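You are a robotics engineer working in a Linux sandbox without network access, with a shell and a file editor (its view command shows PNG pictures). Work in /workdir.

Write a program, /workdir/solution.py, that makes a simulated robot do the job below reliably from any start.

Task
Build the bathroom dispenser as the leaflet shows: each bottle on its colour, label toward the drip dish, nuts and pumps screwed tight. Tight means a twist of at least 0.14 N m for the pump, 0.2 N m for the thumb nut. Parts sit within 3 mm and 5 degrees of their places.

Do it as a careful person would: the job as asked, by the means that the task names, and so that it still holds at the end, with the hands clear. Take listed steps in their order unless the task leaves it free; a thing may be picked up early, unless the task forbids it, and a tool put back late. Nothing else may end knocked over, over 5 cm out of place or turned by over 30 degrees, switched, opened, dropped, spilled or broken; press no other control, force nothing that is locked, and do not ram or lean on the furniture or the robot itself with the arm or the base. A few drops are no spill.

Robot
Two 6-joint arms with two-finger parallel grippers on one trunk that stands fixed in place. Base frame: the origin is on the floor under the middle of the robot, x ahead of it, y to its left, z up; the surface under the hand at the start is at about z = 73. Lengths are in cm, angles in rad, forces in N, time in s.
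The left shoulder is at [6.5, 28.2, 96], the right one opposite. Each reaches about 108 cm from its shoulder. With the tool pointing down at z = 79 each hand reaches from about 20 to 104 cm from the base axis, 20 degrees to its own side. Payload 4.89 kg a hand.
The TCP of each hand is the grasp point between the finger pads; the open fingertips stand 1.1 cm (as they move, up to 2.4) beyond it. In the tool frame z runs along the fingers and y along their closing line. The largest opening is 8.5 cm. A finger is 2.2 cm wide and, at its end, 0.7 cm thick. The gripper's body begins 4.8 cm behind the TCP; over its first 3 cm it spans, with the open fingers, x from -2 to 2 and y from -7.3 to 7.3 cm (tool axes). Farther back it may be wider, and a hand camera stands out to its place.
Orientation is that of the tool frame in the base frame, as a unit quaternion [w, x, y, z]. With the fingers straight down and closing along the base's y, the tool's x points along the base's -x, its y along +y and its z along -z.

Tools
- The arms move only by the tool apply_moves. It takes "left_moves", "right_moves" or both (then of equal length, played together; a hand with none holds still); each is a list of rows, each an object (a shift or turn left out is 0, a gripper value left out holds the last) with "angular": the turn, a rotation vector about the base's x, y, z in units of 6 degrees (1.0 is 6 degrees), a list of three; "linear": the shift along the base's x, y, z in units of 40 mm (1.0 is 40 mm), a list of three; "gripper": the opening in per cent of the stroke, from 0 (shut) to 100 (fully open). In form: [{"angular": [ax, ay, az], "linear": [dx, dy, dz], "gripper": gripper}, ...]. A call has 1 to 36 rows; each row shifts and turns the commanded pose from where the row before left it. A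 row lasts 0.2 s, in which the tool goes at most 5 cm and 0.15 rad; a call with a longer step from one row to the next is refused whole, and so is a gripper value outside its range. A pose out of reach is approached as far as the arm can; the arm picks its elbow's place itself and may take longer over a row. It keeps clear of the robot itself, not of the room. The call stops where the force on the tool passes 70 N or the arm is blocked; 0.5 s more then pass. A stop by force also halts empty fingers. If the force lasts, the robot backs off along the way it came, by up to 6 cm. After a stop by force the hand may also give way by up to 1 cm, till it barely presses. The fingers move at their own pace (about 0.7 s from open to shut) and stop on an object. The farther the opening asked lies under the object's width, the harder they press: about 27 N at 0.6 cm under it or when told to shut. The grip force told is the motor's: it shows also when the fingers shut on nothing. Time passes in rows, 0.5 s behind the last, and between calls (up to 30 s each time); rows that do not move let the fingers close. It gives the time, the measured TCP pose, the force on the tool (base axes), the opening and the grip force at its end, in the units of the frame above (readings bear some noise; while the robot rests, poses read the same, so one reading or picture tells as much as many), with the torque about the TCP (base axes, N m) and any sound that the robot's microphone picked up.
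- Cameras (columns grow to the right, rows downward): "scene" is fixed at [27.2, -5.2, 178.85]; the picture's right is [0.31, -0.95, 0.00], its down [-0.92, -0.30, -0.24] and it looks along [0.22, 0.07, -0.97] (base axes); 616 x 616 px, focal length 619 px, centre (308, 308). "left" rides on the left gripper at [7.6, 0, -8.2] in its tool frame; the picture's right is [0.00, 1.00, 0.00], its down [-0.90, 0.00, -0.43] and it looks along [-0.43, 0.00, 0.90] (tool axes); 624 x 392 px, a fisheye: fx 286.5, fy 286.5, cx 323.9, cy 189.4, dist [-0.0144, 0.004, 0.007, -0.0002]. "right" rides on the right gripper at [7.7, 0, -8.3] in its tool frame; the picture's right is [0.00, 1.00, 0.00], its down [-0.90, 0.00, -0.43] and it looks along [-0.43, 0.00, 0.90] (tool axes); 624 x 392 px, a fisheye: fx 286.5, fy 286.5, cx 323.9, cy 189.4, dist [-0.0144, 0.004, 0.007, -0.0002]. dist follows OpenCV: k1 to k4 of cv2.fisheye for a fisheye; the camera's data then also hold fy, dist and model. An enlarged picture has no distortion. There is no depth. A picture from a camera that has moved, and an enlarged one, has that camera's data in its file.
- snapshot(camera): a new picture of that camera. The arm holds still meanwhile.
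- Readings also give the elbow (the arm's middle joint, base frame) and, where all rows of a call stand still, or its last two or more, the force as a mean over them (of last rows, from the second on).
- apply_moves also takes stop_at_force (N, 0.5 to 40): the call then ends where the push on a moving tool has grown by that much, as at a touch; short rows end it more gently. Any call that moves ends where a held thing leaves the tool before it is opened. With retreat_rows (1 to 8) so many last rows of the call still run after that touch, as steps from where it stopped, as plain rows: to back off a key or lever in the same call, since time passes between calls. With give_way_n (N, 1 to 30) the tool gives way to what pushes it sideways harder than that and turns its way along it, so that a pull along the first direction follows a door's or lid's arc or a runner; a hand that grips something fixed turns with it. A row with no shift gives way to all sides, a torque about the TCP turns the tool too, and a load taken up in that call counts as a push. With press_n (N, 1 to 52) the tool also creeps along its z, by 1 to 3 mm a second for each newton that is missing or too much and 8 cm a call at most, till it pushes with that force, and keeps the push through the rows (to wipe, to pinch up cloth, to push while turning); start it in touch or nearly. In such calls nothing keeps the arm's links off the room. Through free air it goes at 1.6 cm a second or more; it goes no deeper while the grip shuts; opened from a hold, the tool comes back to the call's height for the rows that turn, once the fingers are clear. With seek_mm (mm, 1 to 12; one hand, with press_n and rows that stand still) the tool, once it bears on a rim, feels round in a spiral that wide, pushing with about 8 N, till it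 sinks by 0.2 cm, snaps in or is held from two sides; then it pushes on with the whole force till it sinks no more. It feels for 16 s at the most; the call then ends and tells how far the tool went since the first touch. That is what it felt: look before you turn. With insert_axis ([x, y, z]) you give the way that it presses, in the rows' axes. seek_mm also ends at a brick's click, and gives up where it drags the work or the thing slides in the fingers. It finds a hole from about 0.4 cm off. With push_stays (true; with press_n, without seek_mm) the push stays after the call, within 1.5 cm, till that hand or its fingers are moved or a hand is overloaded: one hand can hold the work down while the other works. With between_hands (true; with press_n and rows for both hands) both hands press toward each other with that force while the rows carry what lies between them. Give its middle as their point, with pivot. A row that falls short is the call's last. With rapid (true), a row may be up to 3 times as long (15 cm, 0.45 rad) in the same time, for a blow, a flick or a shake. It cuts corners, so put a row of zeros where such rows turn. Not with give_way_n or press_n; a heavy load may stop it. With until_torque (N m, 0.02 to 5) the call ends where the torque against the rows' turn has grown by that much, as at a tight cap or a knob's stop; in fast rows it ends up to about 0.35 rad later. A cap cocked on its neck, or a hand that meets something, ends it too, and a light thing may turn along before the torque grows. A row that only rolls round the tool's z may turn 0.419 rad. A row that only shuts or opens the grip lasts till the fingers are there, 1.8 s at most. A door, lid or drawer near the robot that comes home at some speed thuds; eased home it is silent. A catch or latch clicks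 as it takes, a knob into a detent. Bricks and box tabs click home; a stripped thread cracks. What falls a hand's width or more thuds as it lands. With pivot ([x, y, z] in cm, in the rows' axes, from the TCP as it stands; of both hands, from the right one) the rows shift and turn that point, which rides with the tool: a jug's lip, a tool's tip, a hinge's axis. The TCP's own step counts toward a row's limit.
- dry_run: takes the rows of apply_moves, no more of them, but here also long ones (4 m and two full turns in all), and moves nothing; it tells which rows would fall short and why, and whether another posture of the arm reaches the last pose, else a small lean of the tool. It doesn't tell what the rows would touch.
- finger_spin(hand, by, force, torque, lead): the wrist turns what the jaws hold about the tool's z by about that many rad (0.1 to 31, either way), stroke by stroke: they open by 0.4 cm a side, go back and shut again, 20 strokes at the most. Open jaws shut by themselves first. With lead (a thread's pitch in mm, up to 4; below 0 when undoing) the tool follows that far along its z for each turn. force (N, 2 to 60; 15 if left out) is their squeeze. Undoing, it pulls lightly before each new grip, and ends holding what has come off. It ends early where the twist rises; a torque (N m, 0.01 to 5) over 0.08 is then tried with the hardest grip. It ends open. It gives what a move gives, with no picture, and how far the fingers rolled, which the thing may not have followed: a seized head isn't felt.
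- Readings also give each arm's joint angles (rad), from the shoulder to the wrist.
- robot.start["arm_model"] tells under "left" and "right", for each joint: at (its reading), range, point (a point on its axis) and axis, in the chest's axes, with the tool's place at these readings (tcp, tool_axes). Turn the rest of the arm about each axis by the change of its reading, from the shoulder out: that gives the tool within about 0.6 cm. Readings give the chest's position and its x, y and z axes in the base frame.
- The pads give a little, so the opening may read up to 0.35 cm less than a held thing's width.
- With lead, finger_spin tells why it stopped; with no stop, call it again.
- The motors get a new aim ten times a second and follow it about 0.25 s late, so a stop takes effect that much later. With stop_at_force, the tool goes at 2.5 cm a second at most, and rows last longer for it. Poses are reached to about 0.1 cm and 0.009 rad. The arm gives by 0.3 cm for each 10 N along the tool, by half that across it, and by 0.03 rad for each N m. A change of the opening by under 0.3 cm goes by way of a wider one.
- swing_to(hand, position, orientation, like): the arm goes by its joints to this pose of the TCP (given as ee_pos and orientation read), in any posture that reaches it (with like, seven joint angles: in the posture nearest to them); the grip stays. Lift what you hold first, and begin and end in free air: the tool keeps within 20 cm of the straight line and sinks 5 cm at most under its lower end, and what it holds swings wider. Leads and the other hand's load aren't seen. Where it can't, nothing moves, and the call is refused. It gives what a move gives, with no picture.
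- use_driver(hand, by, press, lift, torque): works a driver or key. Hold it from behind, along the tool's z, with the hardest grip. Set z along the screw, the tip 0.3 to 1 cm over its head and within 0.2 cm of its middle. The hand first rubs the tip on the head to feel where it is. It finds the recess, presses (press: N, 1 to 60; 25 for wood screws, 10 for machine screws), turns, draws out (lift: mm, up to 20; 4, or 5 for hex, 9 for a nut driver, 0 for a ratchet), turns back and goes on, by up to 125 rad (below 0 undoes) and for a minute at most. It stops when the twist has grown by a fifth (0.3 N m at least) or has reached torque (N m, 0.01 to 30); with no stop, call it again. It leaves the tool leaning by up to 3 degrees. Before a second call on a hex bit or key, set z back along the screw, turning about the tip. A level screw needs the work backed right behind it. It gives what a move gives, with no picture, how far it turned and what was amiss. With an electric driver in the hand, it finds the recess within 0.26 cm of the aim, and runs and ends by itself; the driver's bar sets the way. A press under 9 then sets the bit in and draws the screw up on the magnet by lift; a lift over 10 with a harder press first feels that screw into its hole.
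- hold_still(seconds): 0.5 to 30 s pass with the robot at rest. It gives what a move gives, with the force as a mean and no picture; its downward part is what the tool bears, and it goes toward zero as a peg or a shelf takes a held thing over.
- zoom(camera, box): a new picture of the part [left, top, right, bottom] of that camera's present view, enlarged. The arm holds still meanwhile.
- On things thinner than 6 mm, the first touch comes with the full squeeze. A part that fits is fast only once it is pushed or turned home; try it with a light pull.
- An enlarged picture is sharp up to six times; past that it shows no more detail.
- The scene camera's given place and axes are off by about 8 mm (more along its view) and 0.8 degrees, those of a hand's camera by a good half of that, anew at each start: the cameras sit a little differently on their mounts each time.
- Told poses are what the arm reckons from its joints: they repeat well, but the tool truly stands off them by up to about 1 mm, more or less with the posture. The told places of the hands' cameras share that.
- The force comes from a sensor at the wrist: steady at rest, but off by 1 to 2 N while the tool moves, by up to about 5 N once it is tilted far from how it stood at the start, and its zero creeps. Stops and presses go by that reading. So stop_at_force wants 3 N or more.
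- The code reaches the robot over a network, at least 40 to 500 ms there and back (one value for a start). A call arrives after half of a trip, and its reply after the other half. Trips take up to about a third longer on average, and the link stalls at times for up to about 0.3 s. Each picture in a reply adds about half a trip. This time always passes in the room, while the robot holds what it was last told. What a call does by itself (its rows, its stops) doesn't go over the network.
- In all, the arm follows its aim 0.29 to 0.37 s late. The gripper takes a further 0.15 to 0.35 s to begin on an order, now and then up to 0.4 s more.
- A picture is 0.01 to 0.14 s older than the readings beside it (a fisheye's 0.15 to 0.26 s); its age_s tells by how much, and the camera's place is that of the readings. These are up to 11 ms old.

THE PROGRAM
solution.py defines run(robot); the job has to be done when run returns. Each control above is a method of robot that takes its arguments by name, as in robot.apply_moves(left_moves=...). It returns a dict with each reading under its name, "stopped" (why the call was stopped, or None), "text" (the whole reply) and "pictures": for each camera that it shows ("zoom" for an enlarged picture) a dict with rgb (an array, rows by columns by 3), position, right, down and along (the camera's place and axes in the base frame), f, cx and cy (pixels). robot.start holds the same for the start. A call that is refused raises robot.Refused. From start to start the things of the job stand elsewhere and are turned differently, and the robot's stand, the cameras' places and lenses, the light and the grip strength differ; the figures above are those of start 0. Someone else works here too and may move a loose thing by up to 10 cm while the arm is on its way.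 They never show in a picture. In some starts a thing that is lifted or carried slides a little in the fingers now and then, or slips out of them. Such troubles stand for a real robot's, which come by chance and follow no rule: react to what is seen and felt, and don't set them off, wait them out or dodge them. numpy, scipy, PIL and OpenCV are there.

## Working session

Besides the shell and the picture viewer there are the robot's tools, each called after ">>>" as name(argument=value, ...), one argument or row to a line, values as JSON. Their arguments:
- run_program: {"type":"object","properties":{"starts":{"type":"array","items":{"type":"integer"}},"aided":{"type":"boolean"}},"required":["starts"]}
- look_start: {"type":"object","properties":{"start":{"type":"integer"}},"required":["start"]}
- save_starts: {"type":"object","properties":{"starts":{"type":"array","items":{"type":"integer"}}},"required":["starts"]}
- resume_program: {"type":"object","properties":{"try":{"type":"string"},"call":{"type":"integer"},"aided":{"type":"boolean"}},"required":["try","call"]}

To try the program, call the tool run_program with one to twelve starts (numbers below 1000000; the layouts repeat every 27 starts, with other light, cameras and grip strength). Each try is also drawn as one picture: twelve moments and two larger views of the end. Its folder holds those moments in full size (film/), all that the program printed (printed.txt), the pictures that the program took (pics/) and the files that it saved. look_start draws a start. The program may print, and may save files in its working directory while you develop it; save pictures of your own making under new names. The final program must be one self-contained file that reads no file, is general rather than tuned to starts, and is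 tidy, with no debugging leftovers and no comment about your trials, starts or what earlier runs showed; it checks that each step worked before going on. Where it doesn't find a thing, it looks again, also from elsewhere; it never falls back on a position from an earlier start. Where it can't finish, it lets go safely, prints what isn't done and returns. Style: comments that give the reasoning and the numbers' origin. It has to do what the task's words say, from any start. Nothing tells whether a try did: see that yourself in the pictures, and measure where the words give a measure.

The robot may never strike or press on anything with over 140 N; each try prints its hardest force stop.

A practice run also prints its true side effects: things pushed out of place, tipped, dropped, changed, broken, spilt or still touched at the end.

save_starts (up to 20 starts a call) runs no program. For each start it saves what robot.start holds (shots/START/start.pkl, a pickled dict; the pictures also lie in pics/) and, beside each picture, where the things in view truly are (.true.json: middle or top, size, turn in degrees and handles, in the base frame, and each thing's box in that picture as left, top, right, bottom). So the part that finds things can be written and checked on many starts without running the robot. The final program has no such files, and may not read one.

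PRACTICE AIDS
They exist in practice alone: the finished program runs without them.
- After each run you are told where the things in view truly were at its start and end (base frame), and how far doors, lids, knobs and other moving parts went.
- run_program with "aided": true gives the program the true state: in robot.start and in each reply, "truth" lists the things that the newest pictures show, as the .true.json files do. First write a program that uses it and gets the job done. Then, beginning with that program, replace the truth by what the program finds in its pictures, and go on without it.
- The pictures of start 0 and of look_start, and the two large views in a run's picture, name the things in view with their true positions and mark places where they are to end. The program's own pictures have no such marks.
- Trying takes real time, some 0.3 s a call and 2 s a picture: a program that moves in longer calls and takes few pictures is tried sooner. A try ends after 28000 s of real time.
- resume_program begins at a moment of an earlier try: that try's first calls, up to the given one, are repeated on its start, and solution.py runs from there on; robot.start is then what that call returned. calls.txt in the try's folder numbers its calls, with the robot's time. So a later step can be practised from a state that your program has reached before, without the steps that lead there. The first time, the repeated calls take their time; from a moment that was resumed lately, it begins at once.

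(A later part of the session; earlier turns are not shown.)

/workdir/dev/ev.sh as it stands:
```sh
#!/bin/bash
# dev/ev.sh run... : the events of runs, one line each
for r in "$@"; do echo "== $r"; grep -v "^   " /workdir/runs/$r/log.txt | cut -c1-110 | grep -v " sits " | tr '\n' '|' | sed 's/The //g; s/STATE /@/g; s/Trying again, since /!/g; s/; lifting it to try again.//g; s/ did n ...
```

>>> run_program(
  starts=[109,113,115,116,123,124,128,130,131,126],
  aided=true,
)

```text
start 109: the program ran to its end; ended at 1753 s after 559 calls; force stops 0; side effects: none; picture: runs/031_start109/film.png
truly, at the start (base frame, cm): shampoo bottle middle [76.1, 28.7, 79.4], turned 21.0 degrees; conditioner bottle middle [60.1, 23.4, 79.4], turned 3.0 degrees; shower gel bottle middle [48.9, 21.2, 79.4], turned -37.0 degrees; teak sleeve middle [65.0, -19.5, 79.0], turned 90.0 degrees; teak sleeve middle [72.0, -19.5, 79.0], turned 90.0 degrees; drip dish middle [76.6, 5.4, 73.9], turned -94.0 degrees; lock bar middle [47.0, 1.0, 74.6], turned -90.0 degrees; thumb nut middle [44.0, -32.4, 74.0], turned -75.0 degrees; thumb nut middle [39.2, 10.4, 74.0], turned 63.0 degrees; pump middle [70.2, -44.1, 79.2], turned 92.0 degrees; pump middle [80.5, -7.9, 75.2], turned -158.0 degrees; pump middle [79.4, -27.3, 74.4], turned -169.0 degrees; block battery middle [63.5, -46.5, 73.9], turned -90.0 degrees; flask handle middle [58.5, 48.8, 78.8], turned -90.0 degrees; dispenser base middle [61.0, 1.0, 80.2], turned -90.0 degrees; teak surround middle [68.5, -58.8, 74.3], turned 0.0 degrees
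truly, at the end (base frame, cm): shampoo bottle middle [63.6, 7.0, 81.4], turned -92.0 degrees; conditioner bottle middle [63.6, 1.0, 81.4], turned -91.0 degrees; shower gel bottle middle [63.6, -5.0, 81.4], turned -91.0 degrees; teak sleeve middle [63.5, -10.6, 80.2], turned 134.0 degrees; teak sleeve middle [63.6, 12.7, 80.2], turned 115.0 degrees; drip dish middle [57.5, 1.0, 75.9], turned -90.0 degrees; lock bar middle [63.6, 1.0, 85.9], turned -90.0 degrees; thumb nut middle [63.6, -10.6, 87.3], turned -81.0 degrees; thumb nut middle [63.6, 12.6, 87.3], turned 61.0 degrees; pump middle [62.7, -5.0, 84.2], turned -88.0 degrees; pump middle [62.7, 1.0, 84.2], turned -89.0 degrees; pump middle [62.7, 7.0, 84.2], turned -88.0 degrees; flask handle middle [58.5, 48.8, 78.8], turned -90.0 degrees; steel lid middle [48.0, 49.5, 75.3], turned -90.0 degrees; block battery middle [63.5, -46.5, 73.9], turned -90.0 degrees; fuse middle [72.9, -44.7, 74.1], turned -96.0 degrees
real 2802 cpu 401 mem 553 The dispenser is built.

start 113: the program ran to its end; ended at 1564 s after 539 calls; force stops 0; side effects: none; picture: runs/031_start113/film.png
truly, at the start (base frame, cm): shampoo bottle middle [76.3, 32.3, 79.4], turned -154.0 degrees; conditioner bottle middle [74.7, -8.6, 79.4], turned -108.0 degrees; shower gel bottle middle [60.4, 25.1, 79.4], turned -19.0 degrees; teak sleeve middle [65.0, -24.5, 79.0], turned 90.0 degrees; teak sleeve middle [72.0, -24.5, 79.0], turned 90.0 degrees; drip dish middle [72.9, 10.7, 73.9], turned -83.0 degrees; lock bar middle [47.0, -4.0, 74.6], turned -90.0 degrees; thumb nut middle [83.2, -27.1, 74.0], turned -65.0 degrees; thumb nut middle [56.1, -25.0, 74.0], turned -108.0 degrees; pump middle [44.1, -22.9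, 75.6], turned -10.0 degrees; pump middle [50.4, -36.5, 80.2], turned -111.0 degrees; pump middle [80.6, -37.7, 76.3], turned -50.0 degrees; flask handle middle [58.5, 43.8, 78.8], turned -90.0 degrees; dispenser base middle [61.0, -4.0, 80.2], turned -90.0 degrees; block battery middle [63.5, -51.5, 73.9], turned -90.0 degrees; steel lid middle [48.0, 44.5, 75.3], turned -90.0 degrees
truly, at the end (base frame, cm): shampoo bottle middle [63.6, 2.0, 81.4], turned -92.0 degrees; conditioner bottle middle [63.6, -4.0, 81.4], turned -92.0 degrees; shower gel bottle middle [63.6, -10.0, 81.4], turned -91.0 degrees; teak sleeve middle [63.6, 7.7, 80.2], turned 132.0 degrees; teak sleeve middle [63.6, -15.6, 80.2], turned 152.0 degrees; drip dish middle [57.5, -4.0, 75.9], turned -90.0 degrees; lock bar middle [63.6, -4.0, 85.9], turned -90.0 degrees; thumb nut middle [63.6, 7.6, 87.3], turned -70.0 degrees; thumb nut middle [63.6, -15.6, 87.3], turned -62.0 degrees; pump middle [62.7, -4.0, 84.2], turned -88.0 degrees; pump middle [62.7, 1.9, 84.2], turned -86.0 degrees; pump middle [62.7, -10.0, 84.2], turned -88.0 degrees; flask handle middle [58.5, 43.8, 78.8], turned -90.0 degrees; steel lid middle [48.0, 44.5, 75.3], turned -90.0 degrees; block battery middle [63.5, -51.5, 73.9], turned -90.0 degrees; fuse middle [72.5, -51.5, 74.1], turned -90.0 degrees
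real 2562 cpu 297 mem 554 The dispenser is built.

start 115: the program ran to its end; ended at 1392 s after 482 calls; force stops 0; side effects: none; picture: runs/031_start115/film.png
truly, at the start (base frame, cm): shampoo bottle middle [64.2, 35.0, 79.4], turned 5.0 degrees; conditioner bottle middle [64.9, 48.5, 79.4], turned -30.0 degrees; shower gel bottle middle [52.0, 31.6, 79.4], turned 141.0 degrees; teak sleeve middle [70.0, -9.5, 79.0], turned 90.0 degrees; teak sleeve middle [77.0, -9.5, 79.0], turned 90.0 degrees; drip dish middle [79.9, 29.5, 73.9], turned -108.0 degrees; lock bar middle [52.1, 11.3, 74.6], turned -91.0 degrees; thumb nut middle [46.3, 7.2, 74.0], turned 52.0 degrees; thumb nut middle [57.4, -11.9, 74.0], turned 130.0 degrees; pump middle [77.6, -3.8, 74.4], turned -76.0 degrees; pump middle [62.3, -8.9, 74.1], turned 43.0 degrees; pump middle [74.9, -22.5, 80.2], turned -36.0 degrees; flask handle middle [63.5, 58.8, 78.8], turned -90.0 degrees; dispenser base middle [66.0, 11.0, 80.2], turned -90.0 degrees; steel lid middle [53.0, 59.5, 75.3], turned -90.0 degrees; block battery middle [68.5, -36.5, 73.9], turned -90.0 degrees
truly, at the end (base frame, cm): shampoo bottle middle [68.5, 17.0, 81.4], turned -91.0 degrees; conditioner bottle middle [68.5, 11.0, 81.4], turned -91.0 degrees; shower gel bottle middle [68.6, 5.0, 81.4], turned -91.0 degrees; teak sleeve middle [68.5, 22.6, 80.2], turned 77.0 degrees; teak sleeve middle [68.5, -0.6, 80.2], turned 117.0 degrees; drip dish middle [62.4, 11.0, 75.9], turned 90.0 degrees; lock bar middle [68.5, 11.0, 85.9], turned -90.0 degrees; thumb nut middle [68.5, 22.6, 87.3], turned 55.0 degrees; thumb nut middle [68.6, -0.6, 87.3], turned -157.0 degrees; pump middle [67.7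, 5.1, 84.2], turned -97.0 degrees; pump middle [67.7, 11.0, 84.2], turned -89.0 degrees; pump middle [67.6, 17.0, 84.2], turned -88.0 degrees; flask handle middle [63.5, 58.8, 78.8], turned -90.0 degrees; steel lid middle [53.0, 59.5, 75.3], turned -90.0 degrees; block battery middle [68.5, -36.5, 73.9], turned -90.0 degrees; fuse middle [77.5, -36.5, 74.1], turned -90.0 degrees
real 2317 cpu 296 mem 553 The dispenser is built.

start 116: the program ran to its end; ended at 1415 s after 510 calls; force stops 0; side effects: none; picture: runs/031_start116/film.png
truly, at the start (base frame, cm): shampoo bottle middle [83.6, 25.2, 79.4], turned -19.0 degrees; conditioner bottle middle [69.0, 38.6, 79.4], turned 71.0 degrees; shower gel bottle middle [62.0, 30.1, 79.4], turned -19.0 degrees; teak sleeve middle [75.0, -9.5, 79.0], turned 90.0 degrees; teak sleeve middle [82.0, -9.5, 79.0], turned 90.0 degrees; drip dish middle [90.9, 43.4, 73.9], turned -138.0 degrees; lock bar middle [57.0, 11.0, 74.6], turned -90.0 degrees; thumb nut middle [96.9, -15.1, 74.0], turned 53.0 degrees; thumb nut middle [90.6, -17.3, 74.0], turned 87.0 degrees; pump middle [78.1, -23.9, 74.4], turned -88.0 degrees; pump middle [84.5, 5.0, 75.1], turned 74.0 degrees; pump middle [68.6, -16.0, 80.2], turned 156.0 degrees; flask handle middle [68.5, 58.8, 78.8], turned -90.0 degrees; block battery middle [73.5, -36.5, 73.9], turned -90.0 degrees; fuse middle [82.5, -36.5, 74.1], turned -90.0 degrees; steel lid middle [58.0, 59.5, 75.3], turned -90.0 degrees
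truly, at the end (base frame, cm): shampoo bottle middle [73.5, 17.0, 81.4], turned -91.0 degrees; conditioner bottle middle [73.5, 11.0, 81.4], turned -92.0 degrees; shower gel bottle middle [73.5, 5.0, 81.4], turned -91.0 degrees; teak sleeve middle [73.6, 22.6, 80.2], turned 63.0 degrees; teak sleeve middle [73.5, -0.5, 80.2], turned 118.0 degrees; drip dish middle [67.4, 11.0, 75.9], turned 90.0 degrees; lock bar middle [73.6, 11.1, 85.9], turned -90.0 degrees; thumb nut middle [73.5, -0.6, 87.3], turned 33.0 degrees; thumb nut middle [73.5, 22.6, 87.3], turned 70.0 degrees; pump middle [72.6, 5.0, 84.2], turned -91.0 degrees; pump middle [72.7, 10.9, 84.2], turned -84.0 degrees; pump middle [72.7, 17.1, 84.2], turned -91.0 degrees; flask handle middle [68.5, 58.8, 78.8], turned -90.0 degrees; steel lid middle [58.0, 59.5, 75.3], turned -90.0 degrees; block battery middle [73.5, -36.5, 73.9], turned -90.0 degrees; fuse middle [82.5, -36.5, 74.1], turned -90.0 degrees
real 2190 cpu 180 mem 563 The dispenser is built.

start 123: the program ran to its end; ended at 1397 s after 458 calls; force stops 0; side effects: none; picture: runs/031_start123/film.png
truly, at the start (base frame, cm): shampoo bottle middle [71.7, 16.5, 79.4], turned -27.0 degrees; conditioner bottle middle [52.4, 36.7, 79.4], turned 142.0 degrees; shower gel bottle middle [63.6, 35.5, 79.4], turned 173.0 degrees; teak sleeve middle [60.0, -4.5, 79.0], turned 90.0 degrees; teak sleeve middle [67.0, -4.5, 79.0], turned 90.0 degrees; drip dish middle [72.5, 54.5, 73.9], turned -121.0 degrees; lock bar middle [42.0, 16.0, 74.6], turned -90.0 degrees; thumb nut middle [48.3, -7.3, 74.0], turned -158.0 degrees; thumb nut middle [71.7, -11.1, 74.0], turned -112.0 degrees; pump middle [44.8, -16.0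, 80.3], turned -166.0 degrees; pump middle [68.4, -20.1, 74.6], turned -37.0 degrees; pump middle [67.2, 4.3, 74.6], turned 105.0 degrees; dispenser base middle [56.0, 16.0, 80.2], turned -90.0 degrees; block battery middle [58.5, -31.5, 73.9], turned -90.0 degrees; fuse middle [67.5, -31.5, 74.1], turned -90.0 degrees; teak surround middle [63.5, -43.8, 74.3], turned 0.0 degrees
truly, at the end (base frame, cm): shampoo bottle middle [58.6, 22.0, 81.4], turned -92.0 degrees; conditioner bottle middle [58.6, 16.0, 81.4], turned -92.0 degrees; shower gel bottle middle [58.5, 10.0, 81.4], turned -92.0 degrees; teak sleeve middle [58.6, 27.6, 80.2], turned 108.0 degrees; teak sleeve middle [58.5, 4.4, 80.2], turned 119.0 degrees; drip dish middle [52.4, 15.9, 75.9], turned 90.0 degrees; lock bar middle [58.6, 15.9, 85.9], turned -90.0 degrees; thumb nut middle [58.5, 4.4, 87.3], turned -72.0 degrees; thumb nut middle [58.6, 27.6, 87.3], turned -73.0 degrees; pump middle [57.7, 22.0, 84.2], turned -90.0 degrees; pump middle [57.7, 9.9, 84.2], turned -87.0 degrees; pump middle [57.7, 16.0, 84.2], turned -88.0 degrees; flask handle middle [53.5, 63.8, 78.8], turned -90.0 degrees; steel lid middle [43.0, 64.5, 75.3], turned -90.0 degrees; block battery middle [58.5, -31.5, 73.9], turned -90.0 degrees; fuse middle [67.5, -31.5, 74.1], turned -90.0 degrees
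real 2283 cpu 139 mem 556 The dispenser is built.

start 124: the program ran to its end; ended at 1193 s after 423 calls; force stops 0; side effects: none; picture: runs/031_start124/film.png
truly, at the start (base frame, cm): shampoo bottle middle [73.5, 35.0, 79.4], turned 150.0 degrees; conditioner bottle middle [61.6, 30.9, 79.4], turned 45.0 degrees; shower gel bottle middle [75.8, 25.5, 79.4], turned 173.0 degrees; teak sleeve middle [75.0, -14.5, 79.0], turned 90.0 degrees; teak sleeve middle [82.0, -14.5, 79.0], turned 90.0 degrees; drip dish middle [90.2, 38.2, 73.9], turned -116.0 degrees; lock bar middle [57.0, 6.0, 74.6], turned -90.0 degrees; thumb nut middle [82.2, -3.6, 74.0], turned -161.0 degrees; thumb nut middle [50.8, -1.7, 74.0], turned 48.0 degrees; pump middle [86.1, -21.6, 75.1], turned 92.0 degrees; pump middle [73.6, -22.1, 80.2], turned -71.0 degrees; pump middle [49.0, -14.2, 74.4], turned 174.0 degrees; flask handle middle [68.5, 53.8, 78.8], turned -90.0 degrees; steel lid middle [58.0, 54.5, 75.3], turned -90.0 degrees; block battery middle [73.5, -41.5, 73.9], turned -90.0 degrees; dispenser base middle [71.0, 6.0, 80.2], turned -90.0 degrees
truly, at the end (base frame, cm): shampoo bottle middle [73.6, 12.0, 81.4], turned -91.0 degrees; conditioner bottle middle [73.6, 6.0, 81.4], turned -92.0 degrees; shower gel bottle middle [73.6, 0.0, 81.4], turned -91.0 degrees; teak sleeve middle [73.6, 17.7, 80.2], turned 93.0 degrees; teak sleeve middle [73.5, -5.6, 80.2], turned 119.0 degrees; drip dish middle [67.5, 6.1, 75.9], turned 90.0 degrees; lock bar middle [73.6, 6.1, 85.9], turned -90.0 degrees; thumb nut middle [73.6, -5.6, 87.3], turned 12.0 degrees; thumb nut middle [73.6, 17.6, 87.3], turned 39.0 degrees; pump middle [72.7,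 0.0, 84.2], turned -89.0 degrees; pump middle [72.7, 12.0, 84.2], turned -91.0 degrees; pump middle [72.7, 6.0, 84.2], turned -88.0 degrees; flask handle middle [68.5, 53.8, 78.8], turned -90.0 degrees; steel lid middle [58.0, 54.5, 75.3], turned -90.0 degrees; block battery middle [73.5, -41.5, 73.9], turned -90.0 degrees; fuse middle [82.5, -41.5, 74.1], turned -90.0 degrees
real 1911 cpu 79 mem 554 The dispenser is built.

start 128: the program ran to its end; ended at 1216 s after 433 calls; force stops 0; side effects: none; picture: runs/031_start128/film.png
truly, at the start (base frame, cm): shampoo bottle middle [71.2, 30.5, 79.4], turned -95.0 degrees; conditioner bottle middle [83.9, 21.4, 79.4], turned -21.0 degrees; shower gel bottle middle [56.6, 29.1, 79.4], turned 6.0 degrees; teak sleeve middle [75.0, -9.5, 79.0], turned 90.0 degrees; teak sleeve middle [82.0, -9.5, 79.0], turned 90.0 degrees; drip dish middle [81.1, 49.5, 73.9], turned -109.0 degrees; lock bar middle [57.0, 11.0, 74.6], turned -90.0 degrees; thumb nut middle [81.9, 0.6, 74.0], turned -71.0 degrees; thumb nut middle [93.8, -7.2, 74.0], turned -156.0 degrees; pump middle [59.8, -18.0, 80.2], turned 2.0 degrees; pump middle [54.6, -9.9, 75.1], turned 7.0 degrees; pump middle [79.6, -26.2, 75.1], turned 161.0 degrees; flask handle middle [68.5, 58.8, 78.8], turned -90.0 degrees; dispenser base middle [71.0, 11.0, 80.2], turned -90.0 degrees; steel lid middle [58.0, 59.5, 75.3], turned -90.0 degrees; block battery middle [73.5, -36.5, 73.9], turned -90.0 degrees
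truly, at the end (base frame, cm): shampoo bottle middle [73.6, 17.0, 81.4], turned -91.0 degrees; conditioner bottle middle [73.6, 11.0, 81.4], turned -92.0 degrees; shower gel bottle middle [73.6, 5.0, 81.4], turned -92.0 degrees; teak sleeve middle [73.7, 22.6, 80.2], turned 68.0 degrees; teak sleeve middle [73.6, -0.6, 80.2], turned 117.0 degrees; drip dish middle [67.5, 11.0, 75.9], turned 90.0 degrees; lock bar middle [73.6, 11.1, 85.9], turned -90.0 degrees; thumb nut middle [73.6, 22.6, 87.3], turned 88.0 degrees; thumb nut middle [73.6, -0.6, 87.3], turned -174.0 degrees; pump middle [72.7, 17.1, 84.2], turned -94.0 degrees; pump middle [72.7, 11.0, 84.2], turned -88.0 degrees; pump middle [72.7, 5.0, 84.2], turned -88.0 degrees; flask handle middle [68.5, 58.8, 78.8], turned -90.0 degrees; steel lid middle [58.0, 59.5, 75.3], turned -90.0 degrees; block battery middle [73.5, -36.5, 73.9], turned -90.0 degrees; fuse middle [82.5, -36.5, 74.1], turned -90.0 degrees
real 1918 cpu 110 mem 561 The dispenser is built.

start 130: the program ran to its end; ended at 1491 s after 466 calls; force stops 0; side effects: none; picture: runs/031_start130/film.png
truly, at the start (base frame, cm): shampoo bottle middle [72.8, 47.1, 79.4], turned 88.0 degrees; conditioner bottle middle [82.7, 13.5, 79.4], turned 99.0 degrees; shower gel bottle middle [60.7, 42.3, 79.4], turned 137.0 degrees; teak sleeve middle [75.0, -9.5, 79.0], turned 90.0 degrees; teak sleeve middle [82.0, -9.5, 79.0], turned 90.0 degrees; drip dish middle [76.3, 33.5, 73.9], turned -41.0 degrees; lock bar middle [57.0, 11.0, 74.6], turned -90.0 degrees; thumb nut middle [84.3, 6.0, 74.0], turned -29.0 degrees; thumb nut middle [69.0, -10.7, 74.0], turned -52.0 degrees; pump middle [77.8, -22.3, 80.2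], turned 69.0 degrees; pump middle [69.1, -19.5, 80.2], turned -90.0 degrees; pump middle [90.9, -16.6, 75.1], turned 144.0 degrees; flask handle middle [68.5, 58.8, 78.8], turned -90.0 degrees; steel lid middle [58.0, 59.5, 75.3], turned -90.0 degrees; block battery middle [73.5, -36.5, 73.9], turned -90.0 degrees; fuse middle [82.5, -36.5, 74.1], turned -90.0 degrees
truly, at the end (base frame, cm): shampoo bottle middle [73.6, 17.0, 81.4], turned -91.0 degrees; conditioner bottle middle [73.6, 11.0, 81.4], turned -91.0 degrees; shower gel bottle middle [73.6, 5.0, 81.4], turned -91.0 degrees; teak sleeve middle [73.6, 22.6, 80.2], turned 76.0 degrees; teak sleeve middle [73.6, -0.6, 80.2], turned 118.0 degrees; drip dish middle [67.5, 11.1, 75.9], turned -90.0 degrees; lock bar middle [73.6, 11.0, 85.9], turned -90.0 degrees; thumb nut middle [73.6, 22.6, 87.3], turned 86.0 degrees; thumb nut middle [73.6, -0.6, 87.3], turned 8.0 degrees; pump middle [72.7, 17.0, 84.2], turned -90.0 degrees; pump middle [72.7, 11.0, 84.2], turned -90.0 degrees; pump middle [72.7, 5.0, 84.2], turned -89.0 degrees; flask handle middle [68.5, 58.8, 78.8], turned -90.0 degrees; steel lid middle [58.0, 59.5, 75.3], turned -90.0 degrees; block battery middle [73.5, -36.5, 73.9], turned -90.0 degrees; fuse middle [82.5, -36.5, 74.1], turned -90.0 degrees
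real 2327 cpu 128 mem 551 The dispenser is built.

start 131: the program ran to its end; ended at 471 s after 211 calls; force stops 0; side effects: none; picture: runs/031_start131/film.png
truly, at the start (base frame, cm): shampoo bottle middle [70.9, 29.9, 79.4], turned 48.0 degrees; conditioner bottle middle [56.8, 30.0, 79.4], turned -28.0 degrees; shower gel bottle middle [61.2, 39.1, 79.4], turned -159.0 degrees; teak sleeve middle [69.9, -9.5, 79.0], turned 88.0 degrees; teak sleeve middle [77.0, -9.5, 79.0], turned 90.0 degrees; drip dish middle [78.6, 11.5, 73.9], turned -89.0 degrees; lock bar middle [52.0, 11.0, 74.6], turned -90.0 degrees; thumb nut middle [77.8, -14.5, 74.0], turned 146.0 degrees; thumb nut middle [77.8, -3.6, 74.0], turned 17.0 degrees; pump middle [47.7, -19.8, 75.1], turned 90.0 degrees; pump middle [56.7, -2.0, 74.5], turned -159.0 degrees; pump middle [45.9, -5.5, 73.8], turned -33.0 degrees; block battery middle [68.5, -36.5, 73.9], turned -90.0 degrees; fuse middle [77.5, -36.5, 74.1], turned -90.0 degrees; teak surround middle [73.5, -48.8, 74.3], turned 0.0 degrees; dispenser base middle [66.0, 11.0, 80.2], turned -90.0 degrees
truly, at the end (base frame, cm): shampoo bottle middle [68.3, 16.8, 81.4], turned -91.0 degrees; conditioner bottle middle [68.0, 10.8, 81.4], turned -93.0 degrees; shower gel bottle middle [67.8, 4.8, 81.4], turned -92.0 degrees; teak sleeve middle [68.6, 22.4, 80.2], turned 69.0 degrees; teak sleeve middle [67.5, -0.8, 80.2], turned 116.0 degrees; drip dish middle [62.0, 11.1, 75.9], turned -92.0 degrees; lock bar middle [68.1, 10.8, 85.9], turned -93.0 degrees; thumb nut middle [77.8, -14.5, 74.0], turned 146.0 degrees; thumb nut middle [68.6, 22.4, 88.0], turned -59.0 degrees; pump middle [47.7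, -19.8, 75.1], turned 90.0 degrees; pump middle [56.9, -2.0, 74.6], turned 53.0 degrees; pump middle [46.0, -5.6, 73.8], turned -33.0 degrees; flask handle middle [63.5, 58.8, 78.8], turned -90.0 degrees; steel lid middle [53.0, 59.5, 75.3], turned -90.0 degrees; block battery middle [68.5, -36.5, 73.9], turned -90.0 degrees; fuse middle [77.5, -36.5, 74.1], turned -90.0 degrees
real 716 cpu 70 mem 552 Not done, since the right arm has no clear way: the thumb nuts, the pumps.

start 126: the program ran to its end; ended at 1579 s after 537 calls; force stops 0; side effects: none; picture: runs/031_start126/film.png
truly, at the start (base frame, cm): shampoo bottle middle [63.4, 20.1, 79.4], turned 160.0 degrees; conditioner bottle middle [72.7, 35.8, 79.4], turned -101.0 degrees; shower gel bottle middle [71.7, 26.1, 79.4], turned 52.0 degrees; teak sleeve middle [75.0, -19.5, 79.0], turned 90.0 degrees; teak sleeve middle [82.0, -19.5, 79.0], turned 90.0 degrees; drip dish middle [83.4, 11.6, 73.9], turned 89.0 degrees; lock bar middle [57.0, 1.0, 74.6], turned -90.0 degrees; thumb nut middle [93.7, -22.6, 74.0], turned -128.0 degrees; thumb nut middle [50.4, -3.7, 74.0], turned 19.0 degrees; pump middle [71.7, -19.5, 74.8], turned -172.0 degrees; pump middle [63.3, -19.2, 74.4], turned -64.0 degrees; pump middle [51.5, -27.5, 75.1], turned 91.0 degrees; block battery middle [73.5, -46.5, 73.9], turned -90.0 degrees; fuse middle [82.5, -46.5, 74.1], turned -90.0 degrees; flask handle middle [68.5, 48.8, 78.8], turned -90.0 degrees; teak surround middle [78.5, -58.8, 74.3], turned 0.0 degrees
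truly, at the end (base frame, cm): shampoo bottle middle [73.6, 7.0, 81.4], turned -91.0 degrees; conditioner bottle middle [73.6, 1.0, 81.4], turned -91.0 degrees; shower gel bottle middle [73.6, -5.0, 81.4], turned -91.0 degrees; teak sleeve middle [73.6, 12.6, 80.2], turned 123.0 degrees; teak sleeve middle [73.6, -10.5, 80.2], turned 117.0 degrees; drip dish middle [67.5, 1.0, 75.9], turned 90.0 degrees; lock bar middle [73.6, 1.1, 85.9], turned -90.0 degrees; thumb nut middle [73.6, -10.6, 87.3], turned -141.0 degrees; thumb nut middle [73.6, 12.6, 87.3], turned 11.0 degrees; pump middle [72.7, -5.0, 84.2], turned -87.0 degrees; pump middle [72.7, 1.0, 84.2], turned -90.0 degrees; pump middle [72.7, 7.0, 84.2], turned -87.0 degrees; flask handle middle [68.5, 48.8, 78.8], turned -90.0 degrees; steel lid middle [58.0, 49.5, 75.3], turned -90.0 degrees; block battery middle [73.5, -46.5, 73.9], turned -90.0 degrees; fuse middle [82.5, -46.5, 74.1], turned -90.0 degrees
real 2807 cpu 482 mem 551 The dispenser is built.
```

```bash
cd /workdir && dev/ev.sh 031_start{109,113,115,116,123,124,128,130,131,126}; cat dev/lg.sh; tail -n 70 runs/031_start131/log.txt | cut -c1-260
```

```text
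== 031_start109
@survey 47 {'pump': 1}|@dish 189|@bottle 207|@bottle 225|bottle (0.7 cm short)|@bottle 249|@sleeve 265|@sleeve 280|@bar 295|nut 0.35.|@nut 328|nut 0.30.|@nut 361|pump 0.22 after 534.|@pump 433|pump 0.22 after 535.|@pump 490|pump 0.21 after 534.|@pump 558|dispenser is built.|
== 031_start113
@survey 47 {'pump': 1}|@dish 168|@bottle 186|@bottle 203|@bottle 225|@sleeve 241|@sleeve 256|@bar 272|nut 0.48.|@nut 305|nut 0.32.|@nut 338|pump 0.21 after 534.|@pump 411|pump 0.21 after 533.|@pump 466|pump 0.21 after 536.|@pump 538|dispenser is built.|
== 031_start115
@survey 47 {}|dish (0.5 cm short)|@dish 71|@bottle 86|@bottle 101|@bottle 118|@sleeve 134|@sleeve 150|@bar 166|nut 0.28.|@nut 199|nut 0.32.|@nut 232|pump 0.21 after 537.|@pump 308|pump 0.21 after 536.|@pump 378|pump 0.22 after 539.|@pump 481|dispenser is built.|
== 031_start116
@survey 47 {'pump': 1}|@dish 89|@bottle 107|@bottle 130|@bottle 148|@sleeve 163|@sleeve 179|@bar 195|nut 0.30.|@nut 251|nut 0.42.|@nut 284|pump 0.21 after 538.|@pump 361|pump 0.21 after 533.|@pump 418|!the pump has left the fingers.|pump 0.21 after 538.|@pump 509|dispenser is built.|
== 031_start123
@survey 47 {}|!the fingers missed the dish.|@dish 87|@bottle 102|@bottle 120|@bottle 138|@sleeve 154|@sleeve 169|@bar 185|nut 0.31.|@nut 226|nut 0.42.|@nut 258|pump 0.21 after 536.|@pump 333|pump 0.21 after 536.|@pump 390|!the left arm has no clear way.|!the left arm has no clear way.|!the left arm has no clear way.|pump 0.21 after 533.|@pump 457|dispenser is built.|
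== 031_start124
@survey 47 {}|@dish 64|@bottle 79|@bottle 97|@bottle 119|@sleeve 134|@sleeve 151|@bar 166|nut 0.40.|@nut 199|nut 0.38.|@nut 234|pump 0.22 after 539.|@pump 311|pump 0.21 after 535.|@pump 367|pump 0.21 after 536.|@pump 422|dispenser is built.|
== 031_start128
@survey 47 {}|@dish 64|@bottle 79|@bottle 97|@bottle 115|@sleeve 130|@sleeve 147|@bar 162|nut 0.31.|@nut 197|nut 0.38.|@nut 230|pump 0.21 after 538.|@pump 307|pump 0.21 after 536.|@pump 365|pump 0.21 after 535.|@pump 432|dispenser is built.|
== 031_start130
@survey 47 {}|@dish 63|@bottle 79|@bottle 97|@bottle 121|@sleeve 137|@sleeve 153|!the bar has left the fingers.|@bar 195|nut 0.29.|@nut 230|nut 0.36.|@nut 264|pump 0.23 after 536.|@pump 339|pump 0.21 after 536.|@pump 397|pump 0.21 after 538.|@pump 465|dispenser is built.|
== 031_start131
@survey 47 {}|@dish 62|@bottle 82|@bottle 100|@bottle 121|@sleeve 136|@sleeve 152|@bar 167|!the fingers missed the nut.|!the right arm has no clear way.|!the right arm has no clear way.|Not done, since the right arm has no clear way: the thumb nuts, the pumps.|
== 031_start126
@survey 47 {}|@dish 63|@bottle 80|!the bottle does not sit right.|bottle (0.5 cm short)|@bottle 127|@bottle 147|@sleeve 164|@sleeve 179|!the bar has left the fingers.|@bar 217|nut 0.30.|@nut 250|!the right arm was stopped in row 15 (right hand): the held thing left the tool.|nut 0.32.|@nut 306|pump 0.21 after 534.|@pump 392|pump 0.21 after 538.|@pump 462|pump 0.21 after 535.|@pump 536|dispenser is built.|
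#!/bin/bash
# dev/lg.sh run from to : compact log between two call numbers
awk -v a=$2 -v b=$3 '{ if (match($0,/^   \[[0-9]+\]/)) n=substr($0,5,RLENGTH-5)+0 } n>=a && n<=b' /workdir/runs/$1/log.txt | grep -v zoom | sed "s/apply_ //; s/{.stop_at_force.: /S/; s/^ *//; s/, /,/g; s/  */ /g; s/stopped in row \([0-9]*\) (.* hand): the force on the tool changed.*/STOP\1/; s/\/[0-9]*r / /" | cut -c1-${4:-130}
      fit NUT v2 s0.13 [68.83 23.56 87.89] yaw 90.4 tilt 93.3 d [0.12 0.04 0.04] 3.3
      fit NUT v2 s0.21 [68.9  23.22 88.4 ] yaw 91.8 tilt 92.2 d [ 0.19 -0.31  0.55] 2.9
      fit NUT v2 s0.23 [68.69 23.34 87.67] yaw 90.7 tilt 91.6 d [-0.02 -0.19 -0.18] 1.7
      fit NUT v2 s0.21 [68.09 23.33 87.75] yaw -44.3 tilt 88.8 d [-0.01  0.07 -0.1 ] 4.6
      fit NUT v2 s0.18 [67.78 23.65 88.05] yaw -42.5 tilt 89.6 d [-0.31  0.38  0.2 ] 1.5
      fit NUT v2 s0.25 [68.27 23.29 87.81] yaw 91.3 tilt 95.9 d [ 0.18  0.02 -0.04] 8.2
   [186] 418s/634r apply_ r n6  p[78.9, -14.98, 98.9] F[0.1, 0.5, 0.0] Tz-0.01 op8.53/0.1 
   [187] zoom r
   [188] 420s/637r apply_ r n8  p[74.31, -5.36, 90.01] F[0.7, -0.1, -0.8] Tz0.01 op8.53/0.1 
   [189] zoom r
   [190] 424s/641r apply_ r n14  p[86.73, -16.71, 89.79] F[0.1, 0.5, 0.1] Tz0.0 op8.53/0.1 
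   [191] zoom r
      fit NUT v3 s0.86 [85.48 -5.21 72.98] yaw -174.8 tilt 0.4 d [ 0.01  0.06 -0.03] 0.8
      fit NUT v3 s0.85 [85.49 -5.21 74.37] yaw -174.9 tilt 178.3 d [ 0.    0.04 -0.38] 0.9
      fit NUT v3 s0.86 [85.49 -5.21 74.37] yaw 5.2 tilt 179.1 d [ 0.08  0.05 -0.39] 0.5
      fit NUT v3 s0.49 [86.3  -5.18 73.65] yaw -172.3 tilt 84.6 d [-0.01  0.01 -0.26] 4.7
      fit NUT v3 s0.58 [86.27 -5.13 73.49] yaw -161.6 tilt 88.0 d [-0.04  0.06 -0.41] 1.7
      fit NUT v3 s0.59 [86.18 -5.19 73.63] yaw -15.8 tilt 92.0 d [-0.13 -0.   -0.28] 3.0
      fit NUT v3 s0.48 [85.95 -4.63 73.72] yaw -128.4 tilt 83.9 d [-0.05 -0.03 -0.19] 5.2
      fit NUT v3 s0.55 [85.96 -4.7  73.52] yaw -166.8 tilt 89.7 d [-0.04 -0.11 -0.39] 0.8
      fit NUT v3 s0.54 [85.94 -4.71 73.64] yaw 60.4 tilt 96.4 d [-0.06 -0.11 -0.26] 7.4
      fit NUT v3 s0.48 [85.38 -4.38 73.75] yaw -123.7 tilt 88.3 d [ 0.02  0.02 -0.17] 1.4
      fit NUT v3 s0.57 [85.42 -4.39 73.45] yaw 160.2 tilt 90.5 d [ 0.05  0.   -0.46] 1.2
      fit NUT v3 s0.59 [85.41 -4.54 73.66] yaw 37.7 tilt 95.2 d [ 0.04 -0.14 -0.25] 10.2
      fit NUT v3 s0.52 [84.81 -4.68 73.84] yaw -134.5 tilt 90.0 d [ 0.04  0.02 -0.09] 1.4
      fit NUT v3 s0.57 [84.94 -4.8  73.54] yaw -106.0 tilt 89.4 d [ 0.17 -0.1  -0.38] 1.7
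      fit NUT v3 s0.57 [84.85 -4.81 73.7 ] yaw 124.3 tilt 94.4 d [ 0.08 -0.11 -0.23] 4.7
      fit NUT v3 s0.57 [84.62 -5.27 73.8 ] yaw -104.2 tilt 90.2 d [ 0.04  0.06 -0.13] 0.6
      fit NUT v3 s0.63 [84.96 -5.23 73.52] yaw -165.0 tilt 92.6 d [ 0.38  0.1  -0.42] 2.9
      fit NUT v3 s0.61 [84.7  -5.26 73.72] yaw 122.6 tilt 91.0 d [ 0.13  0.08 -0.21] 2.5
      fit NUT v3 s0.56 [84.93 -5.83 73.75] yaw -133.9 tilt 93.6 d [ 0.05  0.1  -0.19] 4.1
      fit NUT v3 s0.59 [85.07 -5.77 73.57] yaw -135.1 tilt 93.1 d [ 0.19  0.16 -0.36] 2.4
      fit NUT v3 s0.59 [85.03 -5.76 73.7 ] yaw -135.4 tilt 99.0 d [ 0.15  0.16 -0.23] 8.5
      fit NUT v3 s0.56 [85.5  -6.09 73.77] yaw 115.5 tilt 88.5 d [-0.01  0.03 -0.16] 2.4
      fit NUT v3 s0.59 [85.49 -5.97 73.66] yaw 136.5 tilt 89.0 d [-0.02  0.15 -0.27] 1.8
      fit NUT v3 s0.59 [85.5  -6.02 73.67] yaw 141.4 tilt 86.9 d [-0.01  0.11 -0.26] 4.3
      fit NUT v3 s0.47 [86.13 -5.77 73.81] yaw -103.9 tilt 90.4 d [ 0.02  0.06 -0.11] 0.7
      fit NUT v3 s0.59 [85.99 -5.75 73.56] yaw -156.1 tilt 89.5 d [-0.12  0.08 -0.36] 2.2
      fit NUT v3 s0.56 [86.01 -5.69 73.68] yaw -52.5 tilt 100.1 d [-0.09  0.14 -0.24] 10.4
   [192] 436s/662r apply_ r n13  p[84.06, -5.39, 82.37] F[0.6, -0.2, -0.2] Tz0.0 op4.45/0.0 
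   [193] zoom r
      fit NUT v1 s0.94 [85.39 -5.17 72.95] yaw -174.8 tilt 0.4 d [-0.09  0.04 -0.02] 0.0
   [194] 440s/667r apply_ r n16 {'stop_at_force': 7.0} p[85.03, -5.28, 75.46] F[-0.1, -0.1, 0.2] Tz0.01 op4.45/0.2 
   [195] 442s/669r apply_ r n1  p[85.03, -5.3, 75.46] F[0.1, -0.3, -0.7] Tz0.0 op2.67/30.8 
   [196] 443s/671r apply_ r n4 {'stop_at_force': 25} p[85.01, -5.28, 76.97] F[1.0, 0.0, -1.5] Tz0.0 op2.67/30.9 
   [197] 444s/673r apply_ r n1  p[85.03, -5.3, 77.49] F[0.8, 0.0, -1.4] Tz-0.01 op2.67/31.1 
   [198] 450s/680r apply_ r n21  p[68.39, 22.39, 91.45] F[0.6, 0.0, -1.4] Tz0.01 op2.67/30.8 
   [199] zoom r
      fit None v1 s0.43 [ 0.04 -0.16 -0.18] yaw 0.0 tilt 0.0 d [ 0.04 -0.16 -0.18] 0.0
   [200] zoom l
      fit None v1 s0.43 [-0.17  0.    0.15] yaw 0.0 tilt 0.0 d [-0.17  0.    0.15] 0.0
      fit None v2 s0.53 [68.38 22.55 91.64] yaw -135.0 tilt 172.1 d [-0.03  0.1   0.12] 2.5
      fit None v2 s0.85 [68.43 22.72 91.51] yaw -134.9 tilt 168.3 d [ 0.03  0.26 -0.01] 1.4
   [201] 452s/686r apply_ r n3  p[68.36, 22.05, 91.39] F[0.7, 0.2, -1.3] Tz0.0 op2.67/30.7 
   [202] 454s/690r apply_ r n9 {'stop_at_force': 7.0} p[68.31, 22.04, 89.52] F[-0.1, 0.0, 0.0] Tz0.0 op2.67/30.4 stopped in row 8 (right hand): the force on the tool changed by as much as was asked; the commanded pose now lies on the row's line, as far along a
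   [203] 455s/692r apply_ r n1  p[68.32, 22.04, 89.52] F[-3.3, 0.0, 0.4] Tz-0.01 op2.67/31.0 
   [204] 458s/698r apply_ r n9 {'press_n': 4} p[68.35, 22.15, 89.43] F[-0.5, 2.6, 3.1] Tz0.02 op2.73/31.0 
   [205] 460s/701r apply_ r n4 {'stop_at_force': 5} p[68.36, 22.15, 89.45] F[2.5, 1.6, -0.2] Tz0.03 op2.73/30.6 stopped in row 4 (right hand): the force on the tool changed by as much as was asked; the commanded pose now lies on the row's line, as far along as
   [206] 460s/703r apply_ r n1  p[68.35, 22.14, 89.45] F[2.5, 4.3, 0.3] Tz0.04 op2.73/31.0 
   [207] 463s/706r apply_ r n1  p[68.35, 22.14, 89.46] F[0.5, 0.1, 0.1] Tz0.0 op3.52/0.1 
   [208] 465s/707r apply_ r n7  p[67.81, 21.32, 96.29] F[0.4, 0.3, -0.3] Tz-0.02 op3.52/0.0 
Trying again, since the right arm has no clear way.
Trying again, since the right arm has no clear way.
   [209] zoom r
      fit None v1 s0.42 [-0.19  0.01  0.17] yaw 0.0 tilt 0.0 d [-0.19  0.01  0.17] 0.0
   [210] zoom l
      fit None v1 s0.39 [-0.17 -0.01  0.08] yaw 0.0 tilt 0.0 d [-0.17 -0.01  0.08] 0.0
      fit NUT v2 s0.83 [68.57 22.5  87.05] yaw -0.1 tilt 0.1 d [-0.1  -0.15  0.11] 0.2
Not done, since the right arm has no clear way: the thumb nuts, the pumps.
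   [211] 471s/716r apply_ r n25  p[57.61, -19.35, 110.34] F[0.4, -0.5, -1.2] Tz0.03 op8.53/0.1 
```

View /workdir/runs/031_start131/film.png

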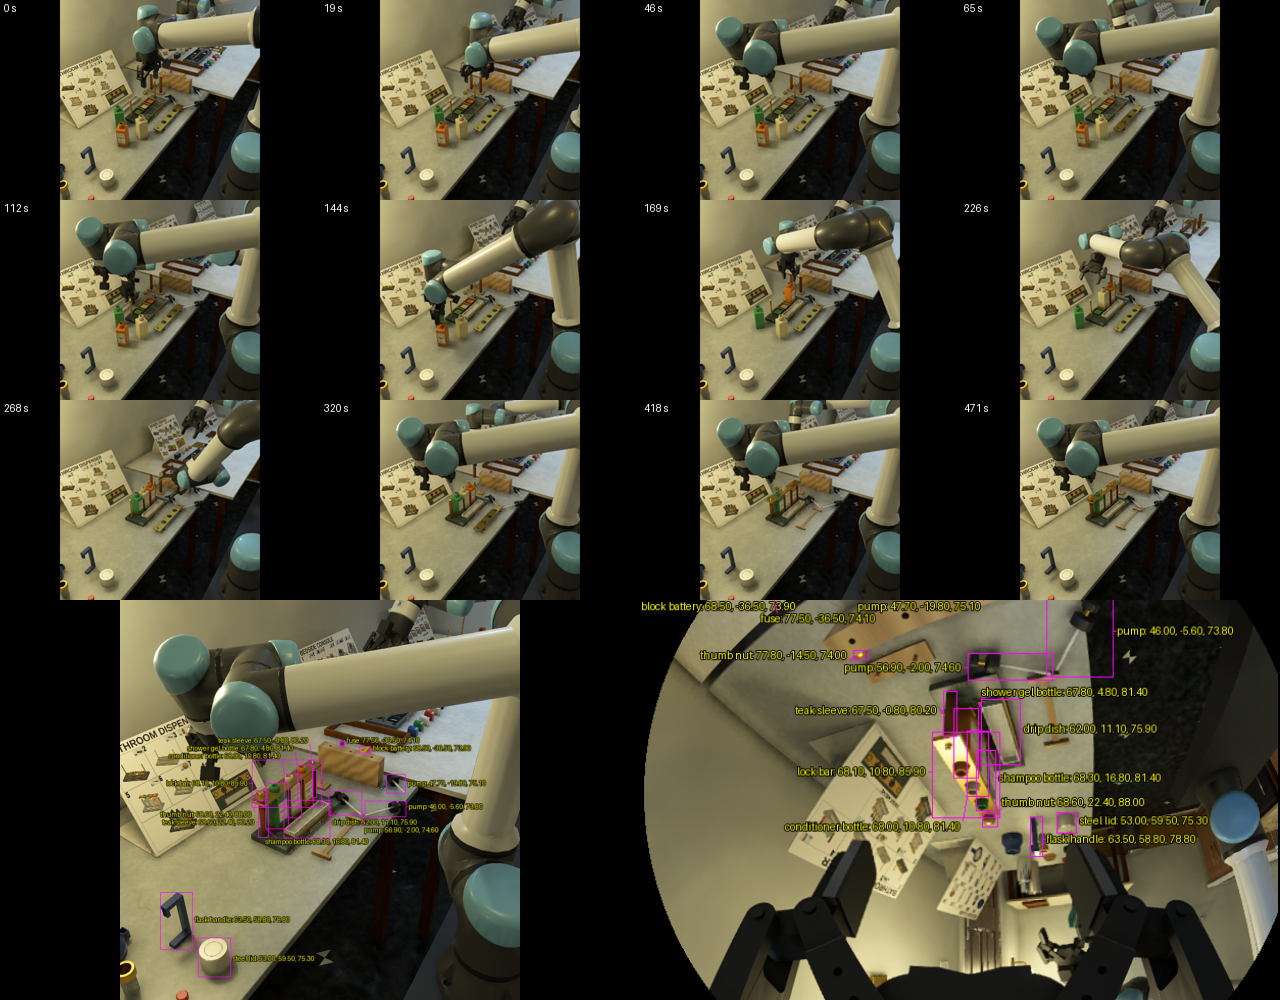

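```bash
cd /workdir && dev/lg.sh 031_start131 153 186 170 | grep -v "^fit NUT v[23]" | head -70; cat dev/ld.py
```

```text
[153] 337s r n13 p[52.02,10.93,83.21] F[0.0,0.0,0.6] Tz-0.02 op6.05/0.0 
fit BAR v1 s0.89 [52. 11.06 74.04] yaw -0.1 tilt 0.0 d [-0.09 0.03 0.03] 0.1
[155] 341s r n16 S7.0} p[52.07,10.94,76.24] F[0.1,-0.5,0.4] Tz0.0 op6.05/0.1 
[156] 343s r n1 p[52.05,10.94,76.24] F[0.4,-0.3,0.5] Tz0.01 op4.2/30.8 
[157] 344s r n4 S25} p[52.04,10.91,77.68] F[-0.3,-0.3,-1.9] Tz-0.02 op4.2/30.3 
[158] 346s r n2 p[52.02,10.93,79.21] F[0.2,-0.1,-2.1] Tz-0.02 op4.2/30.3 
[159] 350s r n16 p[68.71,10.99,91.62] F[0.1,-0.2,-2.2] Tz0.0 op4.2/31.1 
fit None v1 s0.74 [-0.08 -0.01 -0.09] yaw -0.0 tilt 0.0 d [-0.08 -0.01 -0.09] 0.0
fit None v1 s0.59 [ 0.01 -0.02 0.06] yaw 0.0 tilt 0.0 d [ 0.01 -0.02 0.06] 0.0
fit None v2 s0.82 [68.81 11.11 91.81] yaw -90.0 tilt 178.3 d [0.09 0.05 0.12] 1.6
[162] 352s r n3 p[68.57,10.84,91.51] F[-0.1,0.0,-1.4] Tz-0.01 op4.2/30.4 
[163] 356s r n17 S7.0} p[68.62,10.85,87.6] F[0.6,0.8,0.9] Tz0.0 op4.2/30.9 STOP17
[164] 358s r n1 p[68.62,10.85,87.61] F[0.0,-0.4,1.1] Tz0.0 op5.15/0.1 
[165] 360s r n7 p[68.39,10.84,94.6] F[0.0,0.5,-0.3] Tz-0.02 op5.15/0.1 
fit None v1 s0.60 [-0.07 -0.03 -0.11] yaw -0.0 tilt 0.0 d [-0.07 -0.03 -0.11] 0.0
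fit None v1 s0.60 [-0. -0.03 0.11] yaw 0.0 tilt 0.0 d [-0. -0.03 0.11] 0.0
fit BAR v2 s0.78 [68.75 11. 85.34] yaw 0.0 tilt 0.4 d [ 0.08 -0.06 -0.05] 0.4
The bar sits 1.0 mm and 0.4 degrees off its place.
STATE bar 167
[168] 364s r n12 p[57.62,-19.28,110.22] F[0.5,0.8,-1.3] Tz0.0 op8.53/0.1 
[169] 369s l n20 p[77.8,-3.42,82.49] F[0.0,-0.2,-0.1] Tz-0.01 op4.53/0.1 
fit NUT v1 s0.95 [77.85 -3.55 72.84] yaw -0.7 tilt 0.0 d [ 0.05 -0.04 -0.01] 0.0
[171] 374s l n16 S7.0} p[77.8,-3.42,75.42] F[0.2,-0.3,0.6] Tz0.0 op4.53/0.0 
[172] 375s l n1 p[77.8,-3.42,75.43] F[0.3,-0.1,0.5] Tz0.0 op0.0/19.8 
[173] 377s l n1 p[77.8,-3.42,75.43] F[0.1,-0.3,0.7] Tz0.0 op4.45/0.1 
[174] 378s l n5 p[77.83,-3.43,82.41] F[0.3,-0.3,-0.1] Tz-0.02 op4.45/0.1 
Trying again,since the fingers missed the nut.
[175] 383s l n16 p[57.53,41.46,110.38] F[0.1,-0.3,1.7] Tz0.01 op8.53/0.0 
[176] 385s r n10 p[52.91,-0.55,102.99] F[0.6,0.3,-0.5] Tz0.0 op8.53/0.0 
[178] 388s r n10 p[62.03,10.77,106.01] F[-0.5,-0.2,1.5] Tz-0.01 op8.53/0.0 
[180] 393s r n17 p[66.56,12.58,106.13] F[0.5,-0.2,-0.4] Tz0.0 op8.53/0.1 
[182] 397s r n17 p[70.89,-4.24,106.02] F[0.0,0.1,0.3] Tz-0.02 op8.53/0.2 
[184] 400s r n9 p[77.41,-26.13,105.67] F[-0.2,0.6,0.8] Tz-0.01 op8.53/0.0 
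fit PUMP v2 s0.67 [44.89 -7.37 74.49] yaw -33.5 tilt 90.5 d [ 0.14 -0.17 0.01] 0.7
fit PUMP v2 s0.67 [44.89 -7.37 74.49] yaw -33.5 tilt 90.5 d [ 0.15 -0.16 0.02] 0.6
fit PUMP v5 s0.30 [58.16 -3.85 74.52] yaw 58.0 tilt 81.5 d [0.03 0.01 0.04] 1.1
fit PUMP v5 s0.53 [58.49 -3.69 74.46] yaw 60.4 tilt 86.1 d [ 0.36 0.17 -0.02] 5.2
fit NUT v5 s0.68 [ 77.86 -14.51 72.95] yaw -0.6 tilt 0.0 d [ 0.07 -0.04 0.06] 0.0
fit NUT v5 s0.68 [ 77.86 -14.51 72.95] yaw -0.6 tilt 0.0 d [ 0.07 -0.05 0.06] 0.1
fit NUT v4 s0.65 [85.51 -5.25 72.98] yaw -1.4 tilt 0.0 d [0.12 0.1 0.09] 1.4
fit NUT v0 s0.00 [87.79 15.65 72.89] yaw 0.0 tilt 0.0 d [0. 0. 0.] 0.0
fit NUT v0 s0.00 [87.19 8.15 72.89] yaw 0.0 tilt 0.0 d [0. 0. 0.] 0.0
fit NUT v0 s0.00 [87.79 18.65 72.89] yaw 0.0 tilt 0.0 d [0. 0. 0.] 0.0
fit NUT v4 s0.35 [60.11 5.47 74.19] yaw -2.1 tilt 90.0 d [-0.05 -0.28 -0.02] 2.0
fit NUT v4 s0.34 [58.83 9.7 74.19] yaw -1.8 tilt 90.0 d [ 0.41 -0.25 -0.02] 1.7
fit NUT v4 s0.37 [58.18 12.13 74.19] yaw 1.0 tilt 90.0 d [-0.24 0.37 -0.02] 1.4
fit NUT v4 s0.65 [85.42 -5.27 74.5 ] yaw 180.0 tilt 180.0 d [ 0.29 0.08 -0.13] 0.0
fit NUT v1 s0.09 [72.82 10.31 74.63] yaw 178.5 tilt 180.0 d [ 0.29 -0.24 0. ] 1.5
fit NUT v4 s0.51 [85.59 -5.21 73.04] yaw -175.2 tilt 11.1 d [-0.07 -0.09 0.22] 3.8
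fit NUT v4 s0.55 [85.55 -5.21 73.06] yaw -175.0 tilt 7.3 d [-0.11 -0.09 0.24] 7.5
fit NUT v4 s0.66 [85.47 -5.27 73.01] yaw -175.2 tilt 0.9 d [-0.19 -0.15 0.19] 15.6
fit NUT v4 s0.61 [85.3 -5.25 74.33] yaw -175.6 tilt 166.4 d [ 0.03 0.06 -0.17] 4.9
fit NUT v4 s0.61 [85.33 -5.26 74.31] yaw -175.5 tilt 167.0 d [ 0.06 0.06 -0.19] 4.7
fit NUT v4 s0.62 [85.22 -5.21 74.3 ] yaw -173.1 tilt 160.8 d [-0.04 0.11 -0.2 ] 11.4
fit NUT v4 s0.61 [85.28 -5.25 74.34] yaw 4.4 tilt 165.9 d [ 0.09 0.07 -0.14] 5.2
fit NUT v4 s0.61 [85.29 -5.25 74.33] yaw 4.4 tilt 166.1 d [ 0.1 0.07 -0.15] 5.1
fit NUT v4 s0.62 [85.21 -5.21 74.31] yaw 7.1 tilt 160.3 d [ 0.02 0.11 -0.17] 11.5
fit NUT v4 s0.48 [86.32 -5.18 73.65] yaw 40.3 tilt 97.6 d [ 0.06 -0.01 -0.24] 6.2
fit NUT v4 s0.48 [86.36 -5.17 73.62] yaw 39.0 tilt 98.0 d [ 0.1 -0. -0.27] 5.6
fit NUT v4 s0.49 [86.29 -5.2 73.64] yaw 35.1 tilt 95.7 d [ 0.03 -0.04 -0.25] 8.6
fit NUT v4 s0.38 [86.07 -4.56 73.73] yaw 26.5 tilt 103.3 d [ 0.12 0.01 -0.15] 0.7
fit NUT v4 s0.39 [85.79 -4.86 73.87] yaw 24.5 tilt 102.3 d [-0.17 -0.28 -0.02] 1.3
fit NUT v4 s0.46 [85.88 -4.74 73.66] yaw -27.0 tilt 92.3 d [-0.08 -0.16 -0.23] 12.4
fit NUT v4 s0.39 [85.29 -4.47 73.95] yaw 32.6 tilt 97.9 d [-0.04 -0.11 0.18] 3.6
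fit NUT v4 s0.49 [85.43 -4.64 73.69] yaw 48.2 tilt 102.2 d [ 0.1 -0.28 -0.07] 7.3
fit NUT v4 s0.51 [85.19 -4.54 74.17] yaw 69.8 tilt 109.2 d [-0.15 -0.18 0.4 ] 14.6
fit NUT v4 s0.44 [84.9 -4.69 73.56] yaw 25.9 tilt 84.0 d [ 0.14 -0.04 -0.04] 0.9
fit NUT v4 s0.52 [84.9 -4.81 73.78] yaw 55.6 tilt 91.9 d [ 0.14 -0.15 0.18] 7.6
fit NUT v4 s0.54 [84.91 -4.8 73.79] yaw 71.0 tilt 95.1 d [ 0.14 -0.15 0.19] 10.9
fit NUT v4 s0.51 [84.73 -5.29 73.64] yaw 32.7 tilt 79.6 d [ 0.16 -0.01 0.16] 3.4
import sys,pickle; sys.path.insert(0,'dev')
import numpy as np
import glob; G={}; exec(compile(''.join(open(f).read() for f in sorted(glob.glob('src/*.py')))+open('dev/wrap.py').read(),'all','exec'),G)
def load(run,n):
    from acc import recs
    rs=recs(run); d=pickle.load(open(f'{run}/state{n}.pkl','rb')); G['VERBOSE']=0
    class Rb: start=d['start']
    class REC: pass
    G['REC']=REC; sc=G['Scene'](Rb); G['_load'](sc,f'{run}/state{n}.pkl'); sc.readings=[r for _,_,r in rs[1:n+1] if 'left_ee_pos' in r][-1]
    return sc
```

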